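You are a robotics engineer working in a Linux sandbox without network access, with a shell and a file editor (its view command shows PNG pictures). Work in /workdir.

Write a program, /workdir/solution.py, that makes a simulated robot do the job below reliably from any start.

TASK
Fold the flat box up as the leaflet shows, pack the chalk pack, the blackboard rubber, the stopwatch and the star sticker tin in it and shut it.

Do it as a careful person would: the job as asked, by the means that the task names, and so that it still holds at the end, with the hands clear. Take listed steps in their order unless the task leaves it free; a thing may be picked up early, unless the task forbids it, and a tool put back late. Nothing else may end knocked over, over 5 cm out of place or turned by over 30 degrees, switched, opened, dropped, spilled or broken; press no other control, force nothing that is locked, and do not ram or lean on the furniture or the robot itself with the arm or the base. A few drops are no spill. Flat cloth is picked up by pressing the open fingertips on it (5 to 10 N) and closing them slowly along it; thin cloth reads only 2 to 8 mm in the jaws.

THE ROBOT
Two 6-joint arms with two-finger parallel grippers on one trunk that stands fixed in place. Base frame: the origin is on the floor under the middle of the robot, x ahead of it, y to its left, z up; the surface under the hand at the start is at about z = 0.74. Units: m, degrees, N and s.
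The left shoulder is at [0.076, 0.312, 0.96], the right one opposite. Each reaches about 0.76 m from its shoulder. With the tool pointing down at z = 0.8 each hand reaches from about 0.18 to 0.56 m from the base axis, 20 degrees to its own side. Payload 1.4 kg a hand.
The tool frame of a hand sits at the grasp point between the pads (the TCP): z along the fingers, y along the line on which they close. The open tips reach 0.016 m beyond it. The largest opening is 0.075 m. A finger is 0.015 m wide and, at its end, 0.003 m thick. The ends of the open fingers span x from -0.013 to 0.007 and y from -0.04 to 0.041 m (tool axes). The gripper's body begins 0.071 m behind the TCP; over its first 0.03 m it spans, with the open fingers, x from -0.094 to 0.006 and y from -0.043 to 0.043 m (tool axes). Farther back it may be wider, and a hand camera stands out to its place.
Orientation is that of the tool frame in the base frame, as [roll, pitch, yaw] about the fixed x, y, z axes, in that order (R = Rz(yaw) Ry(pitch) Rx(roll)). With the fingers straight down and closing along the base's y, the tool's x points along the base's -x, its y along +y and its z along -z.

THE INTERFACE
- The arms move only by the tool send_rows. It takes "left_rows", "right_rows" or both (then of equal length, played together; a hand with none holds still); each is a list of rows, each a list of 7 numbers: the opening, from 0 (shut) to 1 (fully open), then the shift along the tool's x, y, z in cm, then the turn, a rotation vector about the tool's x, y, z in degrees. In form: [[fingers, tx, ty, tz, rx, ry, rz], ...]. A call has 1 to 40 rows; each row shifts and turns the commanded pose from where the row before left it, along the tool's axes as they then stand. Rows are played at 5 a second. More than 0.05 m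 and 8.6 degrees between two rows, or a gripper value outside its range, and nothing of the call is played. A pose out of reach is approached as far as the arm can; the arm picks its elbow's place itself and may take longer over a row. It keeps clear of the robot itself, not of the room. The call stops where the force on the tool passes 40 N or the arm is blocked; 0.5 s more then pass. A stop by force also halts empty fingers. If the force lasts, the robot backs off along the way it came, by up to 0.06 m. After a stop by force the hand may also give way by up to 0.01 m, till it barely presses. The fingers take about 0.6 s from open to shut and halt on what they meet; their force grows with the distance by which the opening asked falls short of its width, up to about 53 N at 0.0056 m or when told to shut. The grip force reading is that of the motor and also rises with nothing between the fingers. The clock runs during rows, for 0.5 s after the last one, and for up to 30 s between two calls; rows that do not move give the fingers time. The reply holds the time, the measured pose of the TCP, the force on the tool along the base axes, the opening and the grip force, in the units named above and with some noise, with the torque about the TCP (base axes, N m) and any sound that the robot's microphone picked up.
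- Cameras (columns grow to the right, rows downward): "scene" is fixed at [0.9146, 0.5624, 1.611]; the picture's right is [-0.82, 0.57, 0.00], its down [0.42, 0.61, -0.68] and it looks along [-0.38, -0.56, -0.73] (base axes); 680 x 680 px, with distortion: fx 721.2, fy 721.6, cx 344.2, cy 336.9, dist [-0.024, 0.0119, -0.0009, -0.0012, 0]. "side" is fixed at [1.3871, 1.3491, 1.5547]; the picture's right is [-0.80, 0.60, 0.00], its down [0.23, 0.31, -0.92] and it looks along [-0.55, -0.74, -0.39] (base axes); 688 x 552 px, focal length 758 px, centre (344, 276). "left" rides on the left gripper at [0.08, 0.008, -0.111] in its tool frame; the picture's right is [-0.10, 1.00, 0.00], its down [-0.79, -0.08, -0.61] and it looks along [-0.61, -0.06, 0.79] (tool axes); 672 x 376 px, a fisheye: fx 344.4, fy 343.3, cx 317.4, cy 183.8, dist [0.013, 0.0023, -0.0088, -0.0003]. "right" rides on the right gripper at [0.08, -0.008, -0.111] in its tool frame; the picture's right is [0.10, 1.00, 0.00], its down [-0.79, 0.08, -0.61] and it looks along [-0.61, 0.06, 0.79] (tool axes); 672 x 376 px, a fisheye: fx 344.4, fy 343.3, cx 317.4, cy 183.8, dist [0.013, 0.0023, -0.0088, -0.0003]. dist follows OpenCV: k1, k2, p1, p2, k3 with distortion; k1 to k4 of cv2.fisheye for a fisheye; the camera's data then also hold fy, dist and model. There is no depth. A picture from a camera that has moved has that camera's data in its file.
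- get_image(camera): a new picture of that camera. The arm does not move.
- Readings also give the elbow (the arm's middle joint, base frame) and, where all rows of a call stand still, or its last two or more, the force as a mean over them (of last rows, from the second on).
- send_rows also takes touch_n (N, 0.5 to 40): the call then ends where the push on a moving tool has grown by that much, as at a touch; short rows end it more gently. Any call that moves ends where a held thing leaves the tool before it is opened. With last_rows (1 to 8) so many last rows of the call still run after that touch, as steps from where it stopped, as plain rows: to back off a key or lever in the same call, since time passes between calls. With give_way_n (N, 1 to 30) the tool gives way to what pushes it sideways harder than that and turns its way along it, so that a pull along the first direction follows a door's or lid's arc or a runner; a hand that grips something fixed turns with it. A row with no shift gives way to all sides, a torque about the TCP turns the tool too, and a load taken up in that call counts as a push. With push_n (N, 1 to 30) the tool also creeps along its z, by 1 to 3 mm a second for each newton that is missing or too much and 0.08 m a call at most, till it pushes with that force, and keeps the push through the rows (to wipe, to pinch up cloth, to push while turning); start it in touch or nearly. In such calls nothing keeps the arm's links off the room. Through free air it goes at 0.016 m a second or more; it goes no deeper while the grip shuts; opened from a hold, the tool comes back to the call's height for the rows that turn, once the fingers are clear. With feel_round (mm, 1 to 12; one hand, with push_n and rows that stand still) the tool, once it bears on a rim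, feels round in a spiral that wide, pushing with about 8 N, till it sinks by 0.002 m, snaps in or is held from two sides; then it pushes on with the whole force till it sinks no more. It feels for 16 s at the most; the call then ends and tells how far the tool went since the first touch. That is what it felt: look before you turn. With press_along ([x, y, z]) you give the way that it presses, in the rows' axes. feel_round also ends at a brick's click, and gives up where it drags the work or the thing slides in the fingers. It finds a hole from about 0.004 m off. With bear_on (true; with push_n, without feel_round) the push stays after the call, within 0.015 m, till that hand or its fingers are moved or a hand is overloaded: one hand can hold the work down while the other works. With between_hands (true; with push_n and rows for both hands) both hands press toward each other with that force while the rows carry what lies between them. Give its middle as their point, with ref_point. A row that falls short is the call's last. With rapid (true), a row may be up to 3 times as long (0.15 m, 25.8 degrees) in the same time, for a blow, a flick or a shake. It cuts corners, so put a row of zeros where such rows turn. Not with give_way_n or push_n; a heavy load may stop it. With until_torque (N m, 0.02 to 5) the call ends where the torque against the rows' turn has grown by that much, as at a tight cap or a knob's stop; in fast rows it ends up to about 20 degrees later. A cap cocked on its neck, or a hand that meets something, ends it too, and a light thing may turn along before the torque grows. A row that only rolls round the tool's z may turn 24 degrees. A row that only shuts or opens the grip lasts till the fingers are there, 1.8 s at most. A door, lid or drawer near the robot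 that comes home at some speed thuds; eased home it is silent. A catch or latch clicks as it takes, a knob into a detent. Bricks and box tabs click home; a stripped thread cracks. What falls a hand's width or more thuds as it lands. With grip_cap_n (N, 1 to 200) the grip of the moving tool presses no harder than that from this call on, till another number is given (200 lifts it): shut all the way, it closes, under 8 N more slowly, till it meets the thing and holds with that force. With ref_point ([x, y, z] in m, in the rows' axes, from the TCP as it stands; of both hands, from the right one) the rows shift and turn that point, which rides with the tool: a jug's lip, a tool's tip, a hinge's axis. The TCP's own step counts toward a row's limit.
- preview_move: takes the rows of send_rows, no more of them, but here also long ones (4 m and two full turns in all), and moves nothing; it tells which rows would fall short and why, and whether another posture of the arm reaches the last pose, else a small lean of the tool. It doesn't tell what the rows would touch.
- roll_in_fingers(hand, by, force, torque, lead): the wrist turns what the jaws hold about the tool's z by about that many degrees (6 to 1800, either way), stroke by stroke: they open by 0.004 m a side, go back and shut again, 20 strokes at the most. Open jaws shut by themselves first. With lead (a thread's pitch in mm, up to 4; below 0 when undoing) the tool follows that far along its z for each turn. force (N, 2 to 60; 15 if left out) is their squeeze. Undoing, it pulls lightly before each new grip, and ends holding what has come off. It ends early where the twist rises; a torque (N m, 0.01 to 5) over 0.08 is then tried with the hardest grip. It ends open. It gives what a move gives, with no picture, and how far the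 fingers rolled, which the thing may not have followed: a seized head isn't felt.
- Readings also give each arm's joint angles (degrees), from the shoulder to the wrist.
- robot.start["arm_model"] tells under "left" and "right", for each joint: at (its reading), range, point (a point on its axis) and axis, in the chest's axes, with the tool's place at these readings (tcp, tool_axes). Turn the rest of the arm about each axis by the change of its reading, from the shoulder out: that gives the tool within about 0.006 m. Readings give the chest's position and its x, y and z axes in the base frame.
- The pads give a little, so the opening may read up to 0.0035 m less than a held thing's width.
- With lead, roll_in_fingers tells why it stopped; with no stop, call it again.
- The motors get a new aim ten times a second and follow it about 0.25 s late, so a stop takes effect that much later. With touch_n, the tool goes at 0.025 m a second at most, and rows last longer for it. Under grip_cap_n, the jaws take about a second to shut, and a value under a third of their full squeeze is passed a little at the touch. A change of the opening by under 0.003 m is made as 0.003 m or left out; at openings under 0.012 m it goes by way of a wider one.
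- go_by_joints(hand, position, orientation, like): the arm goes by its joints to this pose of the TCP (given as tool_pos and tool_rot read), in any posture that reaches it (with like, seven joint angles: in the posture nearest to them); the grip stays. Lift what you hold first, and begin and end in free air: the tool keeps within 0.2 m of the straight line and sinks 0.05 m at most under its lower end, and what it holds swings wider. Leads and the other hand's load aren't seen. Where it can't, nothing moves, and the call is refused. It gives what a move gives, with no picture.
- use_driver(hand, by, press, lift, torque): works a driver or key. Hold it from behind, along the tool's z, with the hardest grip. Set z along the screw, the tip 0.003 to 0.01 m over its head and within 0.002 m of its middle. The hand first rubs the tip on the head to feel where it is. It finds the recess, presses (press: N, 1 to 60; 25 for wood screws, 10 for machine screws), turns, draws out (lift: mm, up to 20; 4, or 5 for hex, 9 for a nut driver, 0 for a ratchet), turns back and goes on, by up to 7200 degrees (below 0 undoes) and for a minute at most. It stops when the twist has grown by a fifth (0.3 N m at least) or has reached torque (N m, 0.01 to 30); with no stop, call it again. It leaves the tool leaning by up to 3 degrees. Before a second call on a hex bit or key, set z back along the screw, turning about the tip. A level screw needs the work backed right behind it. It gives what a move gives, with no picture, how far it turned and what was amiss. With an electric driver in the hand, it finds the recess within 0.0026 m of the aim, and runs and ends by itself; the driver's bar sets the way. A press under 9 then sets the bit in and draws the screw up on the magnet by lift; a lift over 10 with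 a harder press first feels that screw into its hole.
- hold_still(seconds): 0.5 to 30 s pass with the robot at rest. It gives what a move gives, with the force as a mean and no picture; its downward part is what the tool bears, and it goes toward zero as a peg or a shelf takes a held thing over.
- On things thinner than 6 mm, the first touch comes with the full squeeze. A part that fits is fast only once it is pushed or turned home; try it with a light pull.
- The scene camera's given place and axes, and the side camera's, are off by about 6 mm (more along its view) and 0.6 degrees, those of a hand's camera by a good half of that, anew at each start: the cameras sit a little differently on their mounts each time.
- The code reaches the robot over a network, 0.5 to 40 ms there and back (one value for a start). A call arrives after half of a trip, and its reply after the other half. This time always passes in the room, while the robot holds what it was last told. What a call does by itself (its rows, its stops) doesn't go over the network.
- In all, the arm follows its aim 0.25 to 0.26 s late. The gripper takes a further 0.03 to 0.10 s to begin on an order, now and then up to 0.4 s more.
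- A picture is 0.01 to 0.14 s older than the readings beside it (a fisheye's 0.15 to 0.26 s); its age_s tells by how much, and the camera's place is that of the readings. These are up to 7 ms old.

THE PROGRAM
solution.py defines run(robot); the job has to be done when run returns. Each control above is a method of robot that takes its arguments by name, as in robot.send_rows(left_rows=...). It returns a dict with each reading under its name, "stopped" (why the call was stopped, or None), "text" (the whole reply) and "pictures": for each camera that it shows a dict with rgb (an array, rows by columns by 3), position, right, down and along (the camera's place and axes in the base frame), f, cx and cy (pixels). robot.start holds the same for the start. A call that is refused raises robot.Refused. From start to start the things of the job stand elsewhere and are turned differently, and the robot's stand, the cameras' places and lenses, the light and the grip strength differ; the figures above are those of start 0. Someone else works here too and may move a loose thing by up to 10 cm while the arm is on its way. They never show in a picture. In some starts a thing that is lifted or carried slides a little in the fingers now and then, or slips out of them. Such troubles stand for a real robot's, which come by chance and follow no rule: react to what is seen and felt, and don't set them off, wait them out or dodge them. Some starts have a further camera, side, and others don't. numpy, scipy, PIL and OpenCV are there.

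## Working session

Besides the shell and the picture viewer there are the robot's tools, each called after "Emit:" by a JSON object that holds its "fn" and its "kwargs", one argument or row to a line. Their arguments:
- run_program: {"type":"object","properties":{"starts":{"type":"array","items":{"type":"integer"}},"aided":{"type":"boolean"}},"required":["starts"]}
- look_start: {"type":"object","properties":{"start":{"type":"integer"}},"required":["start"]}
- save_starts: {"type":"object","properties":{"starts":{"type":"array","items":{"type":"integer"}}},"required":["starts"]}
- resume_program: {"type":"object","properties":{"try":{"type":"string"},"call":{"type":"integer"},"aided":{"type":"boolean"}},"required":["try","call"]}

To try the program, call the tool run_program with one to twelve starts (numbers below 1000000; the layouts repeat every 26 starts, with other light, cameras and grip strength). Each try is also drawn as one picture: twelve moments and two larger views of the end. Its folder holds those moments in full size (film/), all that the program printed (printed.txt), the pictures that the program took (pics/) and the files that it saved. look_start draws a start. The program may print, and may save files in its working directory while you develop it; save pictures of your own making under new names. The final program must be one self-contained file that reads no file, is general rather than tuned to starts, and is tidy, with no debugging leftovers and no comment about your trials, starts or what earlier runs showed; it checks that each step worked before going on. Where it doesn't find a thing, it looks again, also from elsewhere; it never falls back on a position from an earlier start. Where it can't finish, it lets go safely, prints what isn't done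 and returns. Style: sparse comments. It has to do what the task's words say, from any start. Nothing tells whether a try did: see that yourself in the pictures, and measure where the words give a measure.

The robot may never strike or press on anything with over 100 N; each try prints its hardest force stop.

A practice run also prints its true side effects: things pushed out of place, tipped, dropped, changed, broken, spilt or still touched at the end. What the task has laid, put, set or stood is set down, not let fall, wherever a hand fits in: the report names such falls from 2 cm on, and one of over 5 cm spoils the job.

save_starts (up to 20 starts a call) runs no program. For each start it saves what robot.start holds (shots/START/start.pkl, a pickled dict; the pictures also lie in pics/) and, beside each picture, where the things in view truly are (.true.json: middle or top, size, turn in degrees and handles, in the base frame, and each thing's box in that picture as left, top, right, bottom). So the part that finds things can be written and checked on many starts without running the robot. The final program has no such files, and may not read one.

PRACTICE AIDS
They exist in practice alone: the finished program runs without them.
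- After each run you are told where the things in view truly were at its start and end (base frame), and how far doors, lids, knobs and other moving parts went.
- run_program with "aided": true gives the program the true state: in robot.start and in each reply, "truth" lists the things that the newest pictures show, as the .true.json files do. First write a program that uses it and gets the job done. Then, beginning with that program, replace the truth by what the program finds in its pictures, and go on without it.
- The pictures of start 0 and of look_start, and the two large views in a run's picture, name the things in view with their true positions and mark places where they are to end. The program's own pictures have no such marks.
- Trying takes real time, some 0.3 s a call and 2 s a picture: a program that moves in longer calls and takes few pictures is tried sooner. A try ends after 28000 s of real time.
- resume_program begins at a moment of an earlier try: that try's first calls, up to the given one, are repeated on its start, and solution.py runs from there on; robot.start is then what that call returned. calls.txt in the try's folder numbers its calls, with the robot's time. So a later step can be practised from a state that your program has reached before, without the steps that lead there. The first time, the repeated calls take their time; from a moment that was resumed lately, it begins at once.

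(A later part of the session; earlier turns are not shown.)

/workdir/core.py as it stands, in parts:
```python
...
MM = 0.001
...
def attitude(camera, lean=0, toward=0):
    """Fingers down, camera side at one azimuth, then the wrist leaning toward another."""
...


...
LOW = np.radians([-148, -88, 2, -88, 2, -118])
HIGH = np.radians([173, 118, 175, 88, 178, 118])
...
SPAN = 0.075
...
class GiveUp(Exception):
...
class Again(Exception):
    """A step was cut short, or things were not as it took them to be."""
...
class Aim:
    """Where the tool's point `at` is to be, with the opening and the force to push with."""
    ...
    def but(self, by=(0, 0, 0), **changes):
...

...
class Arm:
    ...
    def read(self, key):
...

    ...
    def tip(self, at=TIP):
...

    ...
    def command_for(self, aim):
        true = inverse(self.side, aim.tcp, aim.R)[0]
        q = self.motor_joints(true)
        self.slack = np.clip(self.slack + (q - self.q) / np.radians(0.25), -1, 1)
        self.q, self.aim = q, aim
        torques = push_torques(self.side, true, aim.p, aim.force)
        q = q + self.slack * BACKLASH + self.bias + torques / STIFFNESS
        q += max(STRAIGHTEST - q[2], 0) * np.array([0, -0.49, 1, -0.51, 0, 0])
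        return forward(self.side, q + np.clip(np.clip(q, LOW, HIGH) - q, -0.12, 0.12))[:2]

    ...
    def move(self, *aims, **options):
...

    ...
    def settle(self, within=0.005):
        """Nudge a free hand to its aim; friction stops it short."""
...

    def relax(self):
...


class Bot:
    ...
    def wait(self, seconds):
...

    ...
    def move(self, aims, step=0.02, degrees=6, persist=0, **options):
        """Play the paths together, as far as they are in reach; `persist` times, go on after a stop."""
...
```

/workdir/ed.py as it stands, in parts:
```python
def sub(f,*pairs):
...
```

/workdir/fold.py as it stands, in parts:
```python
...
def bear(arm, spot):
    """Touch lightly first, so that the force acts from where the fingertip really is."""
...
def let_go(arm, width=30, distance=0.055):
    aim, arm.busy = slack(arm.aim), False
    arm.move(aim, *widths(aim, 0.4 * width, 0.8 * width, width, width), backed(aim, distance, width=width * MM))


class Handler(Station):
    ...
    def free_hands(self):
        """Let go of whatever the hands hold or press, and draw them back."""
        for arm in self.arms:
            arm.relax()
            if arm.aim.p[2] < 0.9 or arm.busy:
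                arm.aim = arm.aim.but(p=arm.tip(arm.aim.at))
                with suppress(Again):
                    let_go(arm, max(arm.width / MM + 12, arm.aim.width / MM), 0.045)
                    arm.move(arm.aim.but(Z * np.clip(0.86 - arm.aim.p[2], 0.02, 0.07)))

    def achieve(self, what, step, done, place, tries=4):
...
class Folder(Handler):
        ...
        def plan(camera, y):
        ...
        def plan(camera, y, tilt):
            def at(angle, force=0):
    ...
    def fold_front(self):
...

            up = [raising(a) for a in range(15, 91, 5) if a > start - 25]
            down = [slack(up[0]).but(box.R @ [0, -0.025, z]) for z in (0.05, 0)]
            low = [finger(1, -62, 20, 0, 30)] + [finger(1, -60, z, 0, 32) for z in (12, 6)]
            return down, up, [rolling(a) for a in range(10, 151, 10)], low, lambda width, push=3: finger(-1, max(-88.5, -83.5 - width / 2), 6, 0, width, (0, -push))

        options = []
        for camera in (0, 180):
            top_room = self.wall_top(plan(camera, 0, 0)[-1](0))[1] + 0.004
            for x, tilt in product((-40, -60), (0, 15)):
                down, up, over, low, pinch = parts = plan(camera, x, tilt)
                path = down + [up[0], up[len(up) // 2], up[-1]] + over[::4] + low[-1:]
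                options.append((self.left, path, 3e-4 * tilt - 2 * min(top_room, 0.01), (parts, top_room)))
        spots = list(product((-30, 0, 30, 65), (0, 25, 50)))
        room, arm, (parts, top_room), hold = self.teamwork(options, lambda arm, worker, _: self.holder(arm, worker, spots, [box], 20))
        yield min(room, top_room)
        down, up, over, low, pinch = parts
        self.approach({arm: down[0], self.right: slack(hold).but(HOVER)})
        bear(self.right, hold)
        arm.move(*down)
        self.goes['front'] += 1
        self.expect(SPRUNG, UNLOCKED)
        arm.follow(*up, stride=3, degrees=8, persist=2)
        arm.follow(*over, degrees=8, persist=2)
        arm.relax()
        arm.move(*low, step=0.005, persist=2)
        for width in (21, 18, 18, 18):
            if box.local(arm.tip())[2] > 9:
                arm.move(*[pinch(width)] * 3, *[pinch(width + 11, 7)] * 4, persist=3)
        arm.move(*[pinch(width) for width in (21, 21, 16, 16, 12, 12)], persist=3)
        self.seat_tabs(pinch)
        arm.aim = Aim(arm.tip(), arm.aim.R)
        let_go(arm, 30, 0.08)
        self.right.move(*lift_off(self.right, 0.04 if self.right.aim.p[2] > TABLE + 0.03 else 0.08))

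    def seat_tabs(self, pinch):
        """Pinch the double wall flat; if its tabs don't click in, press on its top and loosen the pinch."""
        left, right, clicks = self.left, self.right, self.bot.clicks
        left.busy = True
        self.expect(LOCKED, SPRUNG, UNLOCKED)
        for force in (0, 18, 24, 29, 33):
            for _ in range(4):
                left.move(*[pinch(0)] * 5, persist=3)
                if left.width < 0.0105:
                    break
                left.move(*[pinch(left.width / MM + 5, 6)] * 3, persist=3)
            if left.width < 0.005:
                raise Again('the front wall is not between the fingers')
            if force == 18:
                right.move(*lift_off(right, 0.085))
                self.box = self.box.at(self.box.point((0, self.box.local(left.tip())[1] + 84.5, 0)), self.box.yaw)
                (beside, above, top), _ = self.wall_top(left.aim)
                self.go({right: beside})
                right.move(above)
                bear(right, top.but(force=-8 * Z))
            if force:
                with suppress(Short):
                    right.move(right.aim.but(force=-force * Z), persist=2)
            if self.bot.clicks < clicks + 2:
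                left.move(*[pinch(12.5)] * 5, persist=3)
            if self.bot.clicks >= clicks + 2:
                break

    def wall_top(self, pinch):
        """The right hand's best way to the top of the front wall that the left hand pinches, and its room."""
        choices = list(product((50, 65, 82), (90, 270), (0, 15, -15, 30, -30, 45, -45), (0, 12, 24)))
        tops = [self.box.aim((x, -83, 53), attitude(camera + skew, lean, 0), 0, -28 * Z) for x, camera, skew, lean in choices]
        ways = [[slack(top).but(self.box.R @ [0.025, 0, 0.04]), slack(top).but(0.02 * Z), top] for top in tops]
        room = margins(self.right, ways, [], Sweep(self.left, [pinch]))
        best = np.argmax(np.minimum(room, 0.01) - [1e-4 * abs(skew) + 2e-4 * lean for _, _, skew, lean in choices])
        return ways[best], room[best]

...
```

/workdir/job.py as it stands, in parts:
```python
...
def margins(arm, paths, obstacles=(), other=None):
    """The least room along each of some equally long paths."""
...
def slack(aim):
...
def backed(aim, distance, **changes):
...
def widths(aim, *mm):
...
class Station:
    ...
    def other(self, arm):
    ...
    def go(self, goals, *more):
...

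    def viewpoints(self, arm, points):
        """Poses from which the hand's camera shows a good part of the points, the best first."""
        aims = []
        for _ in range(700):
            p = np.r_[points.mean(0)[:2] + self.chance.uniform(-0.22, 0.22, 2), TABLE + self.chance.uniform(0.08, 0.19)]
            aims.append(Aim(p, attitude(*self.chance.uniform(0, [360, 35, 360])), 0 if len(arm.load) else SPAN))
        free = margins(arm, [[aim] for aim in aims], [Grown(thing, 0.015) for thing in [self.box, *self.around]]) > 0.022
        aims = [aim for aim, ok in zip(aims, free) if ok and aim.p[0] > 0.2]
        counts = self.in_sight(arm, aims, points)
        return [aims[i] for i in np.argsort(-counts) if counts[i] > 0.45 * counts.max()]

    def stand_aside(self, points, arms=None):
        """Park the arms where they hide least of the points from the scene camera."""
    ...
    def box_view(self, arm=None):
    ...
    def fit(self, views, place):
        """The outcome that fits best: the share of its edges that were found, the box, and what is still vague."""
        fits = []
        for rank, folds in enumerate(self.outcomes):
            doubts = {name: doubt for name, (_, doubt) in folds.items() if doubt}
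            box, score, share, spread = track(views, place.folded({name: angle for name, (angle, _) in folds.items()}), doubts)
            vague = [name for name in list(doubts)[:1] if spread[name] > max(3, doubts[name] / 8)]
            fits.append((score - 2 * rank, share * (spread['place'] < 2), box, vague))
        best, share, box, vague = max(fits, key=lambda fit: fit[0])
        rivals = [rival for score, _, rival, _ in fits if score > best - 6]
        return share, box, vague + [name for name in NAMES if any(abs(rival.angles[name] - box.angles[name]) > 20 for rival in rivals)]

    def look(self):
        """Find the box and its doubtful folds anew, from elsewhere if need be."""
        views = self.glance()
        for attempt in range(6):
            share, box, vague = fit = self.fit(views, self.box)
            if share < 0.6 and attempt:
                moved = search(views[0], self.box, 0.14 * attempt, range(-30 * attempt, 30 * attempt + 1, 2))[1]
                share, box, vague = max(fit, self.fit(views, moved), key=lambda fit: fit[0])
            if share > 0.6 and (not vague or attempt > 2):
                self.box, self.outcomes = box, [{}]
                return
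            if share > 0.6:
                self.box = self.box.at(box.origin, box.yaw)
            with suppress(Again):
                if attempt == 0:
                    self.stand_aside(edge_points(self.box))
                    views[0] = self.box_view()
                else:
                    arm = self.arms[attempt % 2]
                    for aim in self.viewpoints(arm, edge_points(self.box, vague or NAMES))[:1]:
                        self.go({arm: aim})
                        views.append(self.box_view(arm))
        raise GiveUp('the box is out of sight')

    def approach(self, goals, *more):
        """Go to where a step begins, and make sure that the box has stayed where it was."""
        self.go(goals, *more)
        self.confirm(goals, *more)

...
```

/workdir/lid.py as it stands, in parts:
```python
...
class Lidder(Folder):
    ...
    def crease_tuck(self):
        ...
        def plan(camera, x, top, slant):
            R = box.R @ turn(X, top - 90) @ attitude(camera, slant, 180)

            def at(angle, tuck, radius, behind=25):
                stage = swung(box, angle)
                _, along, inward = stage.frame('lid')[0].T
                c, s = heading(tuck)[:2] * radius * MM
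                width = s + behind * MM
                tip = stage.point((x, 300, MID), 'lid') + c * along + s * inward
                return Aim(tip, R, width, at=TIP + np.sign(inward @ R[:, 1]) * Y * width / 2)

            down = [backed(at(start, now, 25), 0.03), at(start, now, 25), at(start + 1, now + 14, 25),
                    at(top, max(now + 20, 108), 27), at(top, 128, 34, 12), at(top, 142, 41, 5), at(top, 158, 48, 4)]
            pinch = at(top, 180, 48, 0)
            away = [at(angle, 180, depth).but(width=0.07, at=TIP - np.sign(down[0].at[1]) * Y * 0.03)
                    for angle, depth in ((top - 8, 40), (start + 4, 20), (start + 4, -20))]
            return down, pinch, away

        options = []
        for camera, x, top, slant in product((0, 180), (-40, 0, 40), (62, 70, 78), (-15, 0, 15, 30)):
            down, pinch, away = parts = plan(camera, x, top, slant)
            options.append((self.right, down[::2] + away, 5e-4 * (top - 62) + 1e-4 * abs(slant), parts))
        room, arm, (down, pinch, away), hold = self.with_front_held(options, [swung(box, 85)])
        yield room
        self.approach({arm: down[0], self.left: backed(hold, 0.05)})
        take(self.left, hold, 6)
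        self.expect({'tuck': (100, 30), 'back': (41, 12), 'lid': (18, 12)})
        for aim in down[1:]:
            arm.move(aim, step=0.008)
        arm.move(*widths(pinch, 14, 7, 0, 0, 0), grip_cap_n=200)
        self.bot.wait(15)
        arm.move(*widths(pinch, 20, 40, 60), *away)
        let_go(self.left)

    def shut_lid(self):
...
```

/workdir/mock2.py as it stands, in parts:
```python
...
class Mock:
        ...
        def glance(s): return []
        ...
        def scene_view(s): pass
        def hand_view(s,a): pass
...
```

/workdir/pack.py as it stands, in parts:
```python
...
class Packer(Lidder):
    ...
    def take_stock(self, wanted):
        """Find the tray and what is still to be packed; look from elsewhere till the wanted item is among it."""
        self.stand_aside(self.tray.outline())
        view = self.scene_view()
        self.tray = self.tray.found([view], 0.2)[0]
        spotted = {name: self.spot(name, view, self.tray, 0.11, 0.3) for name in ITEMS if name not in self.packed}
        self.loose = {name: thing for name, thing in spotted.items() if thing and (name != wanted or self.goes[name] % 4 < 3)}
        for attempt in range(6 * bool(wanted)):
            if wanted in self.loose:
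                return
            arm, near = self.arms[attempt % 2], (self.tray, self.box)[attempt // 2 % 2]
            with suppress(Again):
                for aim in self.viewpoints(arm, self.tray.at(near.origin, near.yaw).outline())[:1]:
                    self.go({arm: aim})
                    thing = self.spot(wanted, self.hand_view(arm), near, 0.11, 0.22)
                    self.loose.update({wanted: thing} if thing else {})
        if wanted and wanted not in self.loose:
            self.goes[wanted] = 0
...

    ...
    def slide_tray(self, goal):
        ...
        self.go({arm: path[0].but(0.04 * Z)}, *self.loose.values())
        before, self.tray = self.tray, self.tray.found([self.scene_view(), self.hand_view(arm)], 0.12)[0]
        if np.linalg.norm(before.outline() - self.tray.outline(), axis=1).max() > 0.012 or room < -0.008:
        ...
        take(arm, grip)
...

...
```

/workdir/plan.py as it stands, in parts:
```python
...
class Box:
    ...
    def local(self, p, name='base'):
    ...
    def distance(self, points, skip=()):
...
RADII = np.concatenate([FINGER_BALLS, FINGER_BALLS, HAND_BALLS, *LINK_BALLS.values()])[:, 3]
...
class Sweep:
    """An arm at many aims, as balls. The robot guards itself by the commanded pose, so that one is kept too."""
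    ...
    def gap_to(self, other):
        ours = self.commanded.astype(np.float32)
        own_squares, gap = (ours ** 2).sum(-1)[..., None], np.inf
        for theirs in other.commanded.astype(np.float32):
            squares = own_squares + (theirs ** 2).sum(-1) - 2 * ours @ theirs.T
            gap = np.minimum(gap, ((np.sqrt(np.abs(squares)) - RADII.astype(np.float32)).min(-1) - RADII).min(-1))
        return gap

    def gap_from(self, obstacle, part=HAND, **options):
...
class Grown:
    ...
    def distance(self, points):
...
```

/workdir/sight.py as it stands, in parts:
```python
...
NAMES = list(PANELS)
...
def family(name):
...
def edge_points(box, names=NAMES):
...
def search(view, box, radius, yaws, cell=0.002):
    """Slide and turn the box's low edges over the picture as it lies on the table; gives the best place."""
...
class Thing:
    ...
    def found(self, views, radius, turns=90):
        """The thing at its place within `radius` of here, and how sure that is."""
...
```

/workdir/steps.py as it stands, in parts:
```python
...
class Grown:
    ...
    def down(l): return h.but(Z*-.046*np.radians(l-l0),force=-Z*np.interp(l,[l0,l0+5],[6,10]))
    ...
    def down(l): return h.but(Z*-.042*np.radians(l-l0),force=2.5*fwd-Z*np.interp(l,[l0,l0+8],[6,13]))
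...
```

```bash
cd /workdir && export OMP_NUM_THREADS=1 OPENBLAS_NUM_THREADS=1; mkdir -p bak/090 && cp core.py plan.py sight.py job.py fold.py lid.py pack.py main.py bak/090/ && python - <<'E'
from ed import sub
sub('core.py',("np.clip(np.clip(q, LOW, HIGH) - q, -0.12, 0.12)","np.clip(np.clip(q, LOW + 0.025, HIGH - 0.025) - q, -0.2, 0.2)"))
sub('plan.py',('''        ours = self.commanded.astype(np.float32)
        own_squares, gap = (ours ** 2).sum(-1)[..., None], np.inf
        for theirs in other.commanded.astype(np.float32):
            squares = own_squares + (theirs ** 2).sum(-1) - 2 * ours @ theirs.T
            gap = np.minimum(gap, ((np.sqrt(np.abs(squares)) - RADII.astype(np.float32)).min(-1) - RADII).min(-1))
        return gap
''','''        gap = np.inf
        for ours, others in ((self.balls, other.balls), (self.commanded, other.commanded)):
            ours = ours.astype(np.float32)
            own_squares = (ours ** 2).sum(-1)[..., None]
            for theirs in others.astype(np.float32):
                squares = own_squares + (theirs ** 2).sum(-1) - 2 * ours @ theirs.T
                gap = np.minimum(gap, ((np.sqrt(np.abs(squares)) - RADII.astype(np.float32)).min(-1) - RADII).min(-1))
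        return gap
'''))
sub('job.py',("def viewpoints(self, arm, points):","def viewpoints(self, arm, points, height=0.08):"),
("TABLE + self.chance.uniform(0.08, 0.19)]","TABLE + height + self.chance.uniform(0, 0.11)]"),
('''            vague = [name for name in list(doubts)[:1] if spread[name] > max(3, doubts[name] / 8)]
            fits.append((score - 2 * rank, share * (spread['place'] < 2), box, vague))
''','''            vague = [name for name in list(doubts)[:1] if spread[name] > max(3, doubts[name] / 8)]
            fits.append((score - 2 * rank, share, box, vague if spread['place'] < 2 else NAMES))
'''))
s=open('job.py').read()
a=s.index("    def look(self):");b=s.index("    def approach(self")
s=s[:a]+'''    def refind(self, view, radius):
        """Search one view for a box that isn't where it was; its lid may have been bent as well."""
        bent = {name: (self.box.angles[name], 12) for name in family('back') if self.box.angles[name]}
        self.outcomes = [folds | bent | folds for folds in self.outcomes]
        turns = min(round(300 * radius), 180)
        return self.fit([view], search(view, self.box, radius, range(-turns, turns, 2))[1])

    def look(self):
        """Find the box and its doubtful folds anew, from elsewhere if need be."""
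        views, closer = self.glance(), 0
        for attempt in range(9):
            share, box, vague = self.fit(views, self.box)
            if share < 0.6 and attempt:
                share, box, _ = self.refind(views[-1], 0.11 + 0.04 * attempt)
                views, vague, closer = views[-1:], NAMES, 0
            if share > 0.6:
                self.box = box
                if not vague or closer == 2:
                    self.outcomes = [{}]
                    return
            with suppress(Again):
                if attempt == 0 or share < 0.6 and attempt % 3 == 0:
                    self.stand_aside(edge_points(self.box))
                    views = views[1:] + [self.box_view()]
                else:
                    arm, closer = self.arms[attempt % 2], closer + 1
                    for aim in self.viewpoints(arm, edge_points(self.box, vague), 0.08 if share > 0.6 else 0.19)[:1]:
                        self.go({arm: aim})
                        views.append(self.box_view(arm))
        raise GiveUp('the box is out of sight')

'''+s[b:]
open('job.py','w').write(s)
sub('fold.py',('''        """Let go of whatever the hands hold or press, and draw them back."""
        for arm in self.arms:
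            arm.relax()
            if arm.aim.p[2] < 0.9 or arm.busy:
                arm.aim = arm.aim.but(p=arm.tip(arm.aim.at))
                with suppress(Again):
                    let_go(arm, max(arm.width / MM + 12, arm.aim.width / MM), 0.045)
                    arm.move(arm.aim.but(Z * np.clip(0.86 - arm.aim.p[2], 0.02, 0.07)))
''','''        """Let go of whatever the hands hold or press and draw them back, the upper one first."""
        for arm in sorted(self.arms, key=lambda arm: -arm.tip()[2]):
            arm.relax()
            if arm.busy or arm.tip()[2] < 0.89 or self.box.distance(arm.tip()) < 0.04:
                arm.aim = arm.aim.but(p=arm.tip(arm.aim.at), force=np.zeros(3))
                with suppress(Again):
                    let_go(arm, max(arm.width / MM + 12, arm.aim.width / MM), 0.045)
                with suppress(Again):
                    arm.move(Aim(arm.tip() + Z * np.clip(0.86 - arm.tip()[2], 0.02, 0.07), arm.aim.R, SPAN), persist=1)
'''),
("    arm.move(aim, *widths(aim, 0.4 * width, 0.8 * width, width, width), backed(aim, distance, width=width * MM))",
 "    arm.move(aim, *widths(aim, 0.4 * width, 0.8 * width, width, width), backed(aim, distance, width=width * MM), persist=1)"),
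("        arm.move(*down)\n        self.goes['front'] += 1\n","        arm.move(*down)\n        self.goes['front'] += 1\n        clicks = self.bot.clicks\n"),
("        self.seat_tabs(pinch)\n","        self.seat_tabs(pinch, lambda: self.bot.clicks >= clicks + 2)\n"),
("let_go(arm, 30, 0.08)","let_go(arm, 66, 0.08)"),
("    def seat_tabs(self, pinch):","    def seat_tabs(self, pinch, clicked):"),
("        left, right, clicks = self.left, self.right, self.bot.clicks\n","        left, right = self.arms\n"),
('''                right.move(above)
                bear(right, top.but(force=-8 * Z))
            if force:
                with suppress(Short):
                    right.move(right.aim.but(force=-force * Z), persist=2)
            if self.bot.clicks < clicks + 2:
                left.move(*[pinch(12.5)] * 5, persist=3)
            if self.bot.clicks >= clicks + 2:
                break
''','''                right.move(above)
                right.settle()
                bear(right, top.but(force=-8 * Z))
            if force:
                if self.box.local(right.tip())[2] < 35:
                    raise Again('the fingertip has slid off the front wall')
                with suppress(Short):
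                    right.move(right.aim.but(force=-force * Z), persist=2)
            if not clicked():
                left.move(*[pinch(12.5)] * 5, persist=3)
            if clicked():
                break
'''),
('''        choices = list(product((50, 65, 82), (90, 270), (0, 15, -15, 30, -30, 45, -45), (0, 12, 24)))
        tops = [self.box.aim((x, -83, 53), attitude(camera + skew, lean, 0), 0, -28 * Z) for x, camera, skew, lean in choices]
        ways = [[slack(top).but(self.box.R @ [0.025, 0, 0.04]), slack(top).but(0.02 * Z), top] for top in tops]
        room = margins(self.right, ways, [], Sweep(self.left, [pinch]))
        best = np.argmax(np.minimum(room, 0.01) - [1e-4 * abs(skew) + 2e-4 * lean for _, _, skew, lean in choices])
''','''        choices = list(product((90, 270), range(-45, 46, 15), (6, 12, 18, 24), (0, -25, 25)))
        tops = [self.box.aim((82, -83, 53), attitude(camera + skew, *lean), 0, -28 * Z) for camera, skew, *lean in choices]
        ways = [[slack(top).but(self.box.R @ [0.025, 0, 0.04]), slack(top).but(0.02 * Z), top] for top in tops]
        gap = Sweep(self.right, sum(ways, [])).gap_to(Sweep(self.left, [pinch])).reshape(len(ways), -1).min(1)
        room = np.minimum(margins(self.right, ways) + 0.006, gap)
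        best = np.argmax(np.minimum(room, 0.016) - [1e-4 * (abs(skew) + abs(toward) + 2 * lean) for _, skew, lean, toward in choices])
'''),
("self.wall_top(plan(camera, 0, 0)[-1](0))[1] + 0.004","self.wall_top(plan(camera, 0, 0)[-1](0))[1]"))
sub('lid.py',('''                    at(top, max(now + 20, 108), 27), at(top, 128, 34, 12), at(top, 142, 41, 5), at(top, 158, 48, 4)]
''','''                    at(start + 3, now + 20, 25, 9), at(top, max(now + 20, 108), 26, 7),
                    at(top, 128, 33, 6), at(top, 142, 41, 5), at(top, 158, 48, 4)]
'''),
("down[::2] + away, 5e-4","down[::2] + [pinch] + away, 5e-4"),
('''        for aim in down[1:]:
            arm.move(aim, step=0.008)
        arm.move(*widths(pinch, 14, 7, 0, 0, 0), grip_cap_n=200)
        self.bot.wait(15)
        arm.move(*widths(pinch, 20, 40, 60), *away)
''','''        for aim in down[1:]:
            arm.move(aim, step=0.008, persist=2)
        arm.move(*widths(pinch, 14, 7, 0, 0, 0), grip_cap_n=200, persist=2)
        self.bot.wait(15)
        arm.move(*widths(pinch, 20, 40, 60), persist=2)
        arm.move(*away)
'''))
sub('pack.py',("self.tray = self.tray.found([view], 0.2)[0]","self.tray = self.tray.found([view], 0.2, 40)[0]"),
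("self.tray.found([self.scene_view(), self.hand_view(arm)], 0.12)[0]","self.tray.found([self.scene_view(), self.hand_view(arm)], 0.12, 40 if self.tray_home else 90)[0]"))
E
grep -n "def distance" -A8 plan.py | head -12; python mock2.py "j.shift_tray(j.tray_aside);j.walls();j.lid_flaps();j.pack();j.close()" 7 9 21 8 | cut -c1-420
```

```text
78:    def distance(self, points, skip=()):
79-        nearest = np.full(points.shape[:-1], 1e3)
80-        for name, (_, _, _, (x0, x1, y0, y1)) in PANELS.items():
81-            if name not in skip and self.frame(name)[0][2, 2] < 0.99:
82-                p = self.local(points, name)
83-                nearest = np.minimum(nearest, np.linalg.norm(p - np.clip(p, [x0, y0, 0], [x1, y1, 3]), axis=-1))
84-        return nearest * MM
85-
86-
--
151:    def distance(self, points):
152-        return self.thing.distance(points) - self.by
7: |lbd 19(390,-150,-129) |rs 20 |ls 19 |rfec 20(385,-120,-151) |lfe 15 |rbe 20 |lbe 20 |fw 16 |fw !the fingertip has slid off the front wallc !the fingertip has slid off the front wall !the fingertip has slid off the front wall 9(384,-127,-143) |bwc 17(388,-120,-124) |rw 20 |tc 18(365,-100,-154) |ct 20 |lwc 19(362,-88,-82) |sstc t(17,-96,-21,-8) s(16,28) 12(355,-95,-113) |ps s(13,0) B18l 13 |br b(14,10) 11 |cp c(11,
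9: t(17,19,70,0) |lbd 18(390,-150,-129) |rs 20 |ls 19 |rfec 20(395,-120,-148) |lfec 20(405,-110,-151) |rbe 20 |lbe 20 |fw 19 |fw !the fingertip has slid off the front wallc !the fingertip has slid off the front wall !the fingertip has slid off the front wall 9(384,-127,-143) |bwc 17(388,-120,-124) |rw 20 |tc 18(365,-100,-154) |ct 20 |lwc 20(372,-98,-82) |sstc t(16,-91,-37,4) s(16,28) 12(355,-95,-113) |ps s(14,10) 13 
21: |lb 13 |rs 12 |ls 19 |rfec 20(385,-120,-151) |lfe 20 |rbe 20 |lbe 20 |fw 16 |fw !the fingertip has slid off the front wallc !the fingertip has slid off the front wall !the fingertip has slid off the front wall 8(395,-117,-149) |bwc 17(388,-120,-124) |rw 20 |tc 18(365,-100,-154) |ct 20 |lwc 19(362,-88,-82) |sstc t(17,-98,37,-3) s(16,28) 12(355,-95,-113) |ps s(13,28) 13 |br b(14,10) 11 |cp c(12,10) 11 |sl 20 [835c 
8: |lbd 17(371,-84,-124) |rs 11 |lsc 9(370,-90,-138) |rfec 20(375,-120,-154) |lfe 19 |rbe 20 |lbe 20 |fw 7 |fw !the fingertip has slid off the front wall !the fingertip has slid off the front wallc !the fingertip has slid off the front wall 6(357,-102,-134) |bwc 8(358,-100,-121) |rw 20 |tc 18(365,-100,-154) |ct 20 |lwc 19(362,-88,-82) |sstc s(16,28) 12(355,-95,-113) |ps s(13,19) 13 |br b(12,19) 11 |cp c(10,0) 11 |sl 
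```

```bash
cd /workdir && cat mk.sh && ./mk.sh x4 && wc -l core.py plan.py sight.py job.py fold.py lid.py pack.py main.py dev2.py x4.py solution.py && cat main.py dev2.py x4.py
```

```text
#!/bin/bash
cd /workdir; cat core.py plan.py sight.py job.py fold.py lid.py pack.py main.py dev2.py $1.py > solution.py
   317 core.py
   238 plan.py
   517 sight.py
   274 job.py
   532 fold.py
   260 lid.py
   341 pack.py
    23 main.py
   119 dev2.py
     6 x4.py
  2627 solution.py
  5254 total


# ---------------------------------------------------------------- the job


def do_job(job):
    stages = {'finding the flat box': job.prepare, 'folding its walls': job.walls, 'folding its lid': job.lid_flaps,
              'packing it': job.pack, 'shutting it': job.close}
    for i, stage in enumerate(stages.values()):
        try:
            stage()
        except (GiveUp, Again, job.bot.robot.Refused) as reason:
            print(f'Stuck at: {reason}. Not done: {", ".join(list(stages)[i:])}.')
            break
    else:
        print('The box is folded, packed and shut.')
    job.withdraw()
    if job.tray_home:
        print('Not done: putting the tray back.')


def run(robot):
    do_job(Packer(robot))

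import pickle,os,sys,time,traceback
SHORT={'left side':'Ls','right side':'Rs','left front ear':'LF','right front ear':'RF','left back ear':'LB','right back ear':'RB','front':'F','inner':'I','back':'B','lid':'lid','tuck':'tk','left wing':'Lw','right wing':'Rw'}
LONG={'front':'front wall','top':'wall top','inner':'inner wall','back':'back wall','tuck':'lid flap','left wing':'left lid wing','right wing':'right lid wing'}
I=lambda v:'('+','.join('%d'%round(x) for x in v)+')'
class Proxy:
    def __init__(s,robot): s.robot,s.start,s.Refused,s.n,s.truth,s.fresh,s.t=robot,robot.start,robot.Refused,0,{},set(),0;s.take(robot.start)
    def take(s,r):
        s.t=r.get('time_s',s.t)
        if r.get('truth'): s.fresh={x['name'] for x in r['truth']};s.truth.update({x['name']:x for x in r['truth']})
    def __getattr__(s,k):
        def f(**kw):
            s.n+=1;t0=time.time();r=getattr(s.robot,k)(**kw);TIMES[k]+=time.time()-t0;s.take(r)
            for c,p in r.get('pictures',{}).items(): p['n']=s.n
            if k in('send_rows','hold_still') and JOB[0] and JOB[0].table and kw.get('seconds',9)>2: say('  .',arms=[a for a in JOB[0].arms if a.name+'_rows' in kw or a.busy],reply=r)
            return r
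        return f
TIMES=Counter();T0=time.time();JOB=[None];VERBOSE=False;LOG=[];STATES={};SEEN=set()
def true_box(P):
    t=P.truth;fb=t['flat box'];yaw=fb['yaw']
    if {'flat box back wall','flat box front wall'}<=P.fresh:
        d=np.array(t['flat box back wall']['pivot'])-t['flat box front wall']['pivot'];yaw=np.degrees(np.arctan2(d[1],d[0]))-90
    a={k:t['flat box '+LONG.get(k,k)]['now'] for k in NAMES if 'flat box '+LONG.get(k,k) in t};a['inner']=a['top']=(a.get('inner',0)+a.get('top',0))/2
    return Box([*fb['centre'][:2],.74],yaw).folded(a)
def say(tag,arms=(),reply=None,show=None):
    job=JOB[0];P=job.bot.robot;b=job.box;out=f'{tag} #{P.n} t{P.t:.0f}'
    if 'flat box' in P.truth:
        T=true_box(P);out+=f" d{I(b.local(T.origin)[:2])}{wrap(T.yaw-b.yaw):+.0f}"+(f" tilt{P.truth['flat box']['tilt']}" if P.truth['flat box']['tilt']>1 else '')
        for k in SHORT:
            fresh='flat box '+LONG.get(k,k) in P.fresh
            if reply is not None:
                if fresh and abs(T.angles[k]-b.angles[k])>3: out+=f' {SHORT[k]}={T.angles[k]:.0f}'
            elif k in(show or()) or fresh and abs(T.angles[k]-b.angles[k])>3.5: out+=f" {SHORT[k]}={b.angles[k]:.0f}/{T.angles[k]:.0f}{'' if fresh else '?'}"
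    else: out+=' '+I([*b.origin[:2]*1000,b.yaw])+''.join(f' {SHORT[k]}={b.angles[k]:.0f}' for k in show or())
    if reply is not None:
        old=job.bot.reply;job.bot.reply=reply
        if ' I=' in out or ' F=' in out: out+=' T%.0f'%P.truth.get('flat box wall top',{}).get('now',-1)
        for h in arms: out+=f" |{h.name[0]} {I(b.local(h.tip(h.aim.at)))}{'e'+I(b.R.T@e*1000) if np.linalg.norm(e:=h.tip(h.aim.at)-h.aim.p)>.005 and h.aim.p[2]<.8 else ''} F{I(b.R.T@h.read('ft_force'))} w{1000*h.width:.0f}"
        job.bot.reply=old
        out+=''.join(' '+l[:60] for l in reply['text'].split('\n') if 'click' in l or 'thud' in l or 'stopped' in l)
    if reply is not None: out=re.sub(r' (LF|RF|Ls|Rs)=(8[7-9]|9[0-5])| t\d+','',out).replace('stopped in row','STOP')
    if reply is None or VERBOSE: print(out)
    else: MOVES.append(out)
MOVES=[];_print=print;QUIET=False;SUM=[]
def print(*a,**k):
    line=' '.join(map(str,a));MOVES.append(line)
    if not QUIET or re.match('Stuck|The box|Not done|real|.*Error',line,re.S): _print(line)
def snapshot(job):
    d={k:v for k,v in vars(job).items() if k not in('bot','arms','left','right','lenses','scene','table')}
    d['tray']=job.tray and(job.tray.origin,job.tray.yaw)
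    return pickle.dumps(plain(dict(job=d,arms=[{k:v for k,v in vars(a).items() if k!='bot'} for a in job.arms],n=job.bot.robot.n)))
def plain(x):
    if isinstance(x,Box): return ('Box',x.origin,x.yaw,x.angles)
    if isinstance(x,Aim): return ('Aim',vars(x))
    if isinstance(x,Grown): return None
    if isinstance(x,Thing): return ('Thing',[k for k,v in THINGS().items() if v.colour is x.colour][0],x.origin,x.yaw)
    if isinstance(x,dict): return {k:plain(v) for k,v in x.items()}
    if isinstance(x,list): return [plain(v) for v in x]
    return x
THINGS=lambda:{'tray':TRAY,**globals().get('ITEMS',{})}
def rich(x):
    if isinstance(x,tuple) and x and isinstance(x[0],str):
        return Box(*x[1:]) if x[0]=='Box' else Aim(**x[1]) if x[0]=='Aim' else THINGS()[x[1]].at(*x[2:]) if x[0]=='Thing' else x
    if isinstance(x,dict): return {k:rich(v) for k,v in x.items()}
    if isinstance(x,list): return [rich(v) for v in x]
    return x
LASTROWS=[0]
def instrument(cls):
    hb=View.hidden_by;View.hidden_by=lambda v,*b:(setattr(v,'balls',b),hb(v,*b))[1]
    rows=Bot.rows
    def rows2(s,p): LASTROWS[0]=rows(s,p);return LASTROWS[0]
    Bot.rows=rows2
    look,survey,achieve,trk=cls.look,cls.survey,cls.achieve,track
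    def track2(views,box,doubts):
        r=trk(views,box,doubts);track2.last=f'v{len(views)} s{r[2]:.2f}'
        P=JOB[0].bot.robot
        LOG.append(dict(n=P.n,views=[(v.lens,v.pose) for v in views],balls=[getattr(v,'balls',None) for v in views],prior=plain(box),doubts=dict(doubts),truth='flat box' in P.truth and plain(true_box(P)),fresh=set(P.fresh)));return r
    globals()['track']=track2
    def look2(s,*a,**k):
        d=s.outcomes[0];r=look(s,*a,**k);say('  look '+track2.last+' '+I([*s.box.origin[:2]*1000,wrap(s.box.yaw)]),show=d);STATES[s.bot.robot.n]=snapshot(s);return r
    def survey2(s):
        survey(s);say('survey '+I([*s.box.origin[:2]*1000,s.box.yaw]));STATES[s.bot.robot.n]=snapshot(s)
    def achieve2(s,what,*a,**k):
        if not a[1](s.box.angles): print(what,'at',I([*s.box.origin[:2]*1000,s.box.yaw]))
        SUM.append(' '+''.join(x[0] for x in what.split()[-3:] if x not in('the','in','up'))+':')
        try: return achieve(s,what,*a,**k)
        finally: SUM.append('!'*(s.goes['setback']-1))
    for nm in('carry','drag','slide_tray'): setattr(cls,nm,(lambda f,c:lambda s,g:(SUM.append(c),f(s,g))[1])(getattr(cls,nm),nm[0]))
    cls.look,cls.survey,cls.achieve=look2,survey2,achieve2
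    def note(s,*w):
        if isinstance(w[0],Short):
            k=min(int(n) for n in re.findall(r'fall short\D*(\d+)',str(w[0])))-1;row=LASTROWS[0][min(k,len(LASTROWS[0])-1)]
            w=(re.sub(r'would fall short|the arm would|; short.*','',str(w[0])),[(I(np.degrees(v[1]['q'])),round(1000*Sweep(a,[v[1]['aim']]).room[0]),round(1000*Sweep(a,[v[1]['aim']]).gap_to(Sweep(s.other(a),[s.other(a).aim]))[0])) for a,v in row.items()],[I(np.degrees(a.q)) for a in s.arms])
        if 0: w=(re.sub(r'row \d+.*?\(|; no clear.*|; another.*','',str(w[0])),'gap',float(Sweep(s.left,[s.left.aim]).gap_to(Sweep(s.right,[s.right.aim]))[0]),'room',[round(1000*Sweep(a,[a.aim]).room[0]) for a in s.arms],[I(np.degrees(a.q)) for a in s.arms])
        if w[0] in globals().get('ITEMS',()) and len(w)==2: return MOVES.append('    %s %.2f'%w)
        if w[0] in('left','right'): return MOVES.append('    '+' '.join(str(round(1000*x) if isinstance(x,(float,np.floating)) else x) for x in w))
        note0(s,*w)
    cls.note=note
    note0=lambda s,*w:print('   ',*[round(1000*x) if isinstance(x,(float,np.floating)) else str(x)[:200] for x in w])
def begin(robot,cls,run=None,call=None):
    instrument(cls);P=Proxy(robot)
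    if run:
        import glob;d=pickle.load(open(glob.glob(f'/workdir/runs/{run}*/state.pkl')[0],'rb'));st=rich(pickle.loads(d['states'][call]));STATES.update({k:v for k,v in d['states'].items() if k<=call})
        P.n=call;first=robot.start if 'left_tool_pos' in robot.start else P.hold_still(seconds=.5)
        P.start=dict(first,pictures=d['pictures']);job=cls(P);vars(job).update(st['job']);job.outcomes=[{}];job.goes=Counter(job.goes);job.tray=TRAY.at(*st['job']['tray']);job.scene.pose=d['scene']
        job.table=Table.__new__(Table);vars(job.table).update(d['table'])
        for a,v in zip(job.arms,st['arms']): vars(a).update(v)
    else: job=cls(P)
    JOB[0]=job;return job
def finish(job,pics=True):
    print('real s',round(time.time()-T0),'cpu',round(time.process_time()),re.sub(r' \w+:(?= |$)','',''.join(SUM)))
    open('moves.txt','w').write('\n'.join(MOVES))
    pickle.dump(dict(states=STATES,pictures=job.bot.robot.start['pictures'],scene=job.scene.pose,table=job.table and vars(job.table)),open('state.pkl','wb'))
    if pics:
        for e in LOG: e['views']=[({k:v for k,v in l.items() if k!='rgb'},cv2.imencode('.png',l['rgb'])[1],p) for l,p in e['views']]
        pickle.dump(LOG,open('log.pkl','wb'))
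def err():
    e=sys.exc_info()[1]
    return repr(e) if isinstance(e,GiveUp) else '\n'.join(l for l in traceback.format_exc().split('\n') if '^^' not in l and '~~' not in l)[-500:]
def run(robot):
    global QUIET
    job=begin(robot,Packer);QUIET=True
    try: do_job(job)
    except Exception: print(err())
    finally: finish(job)
```

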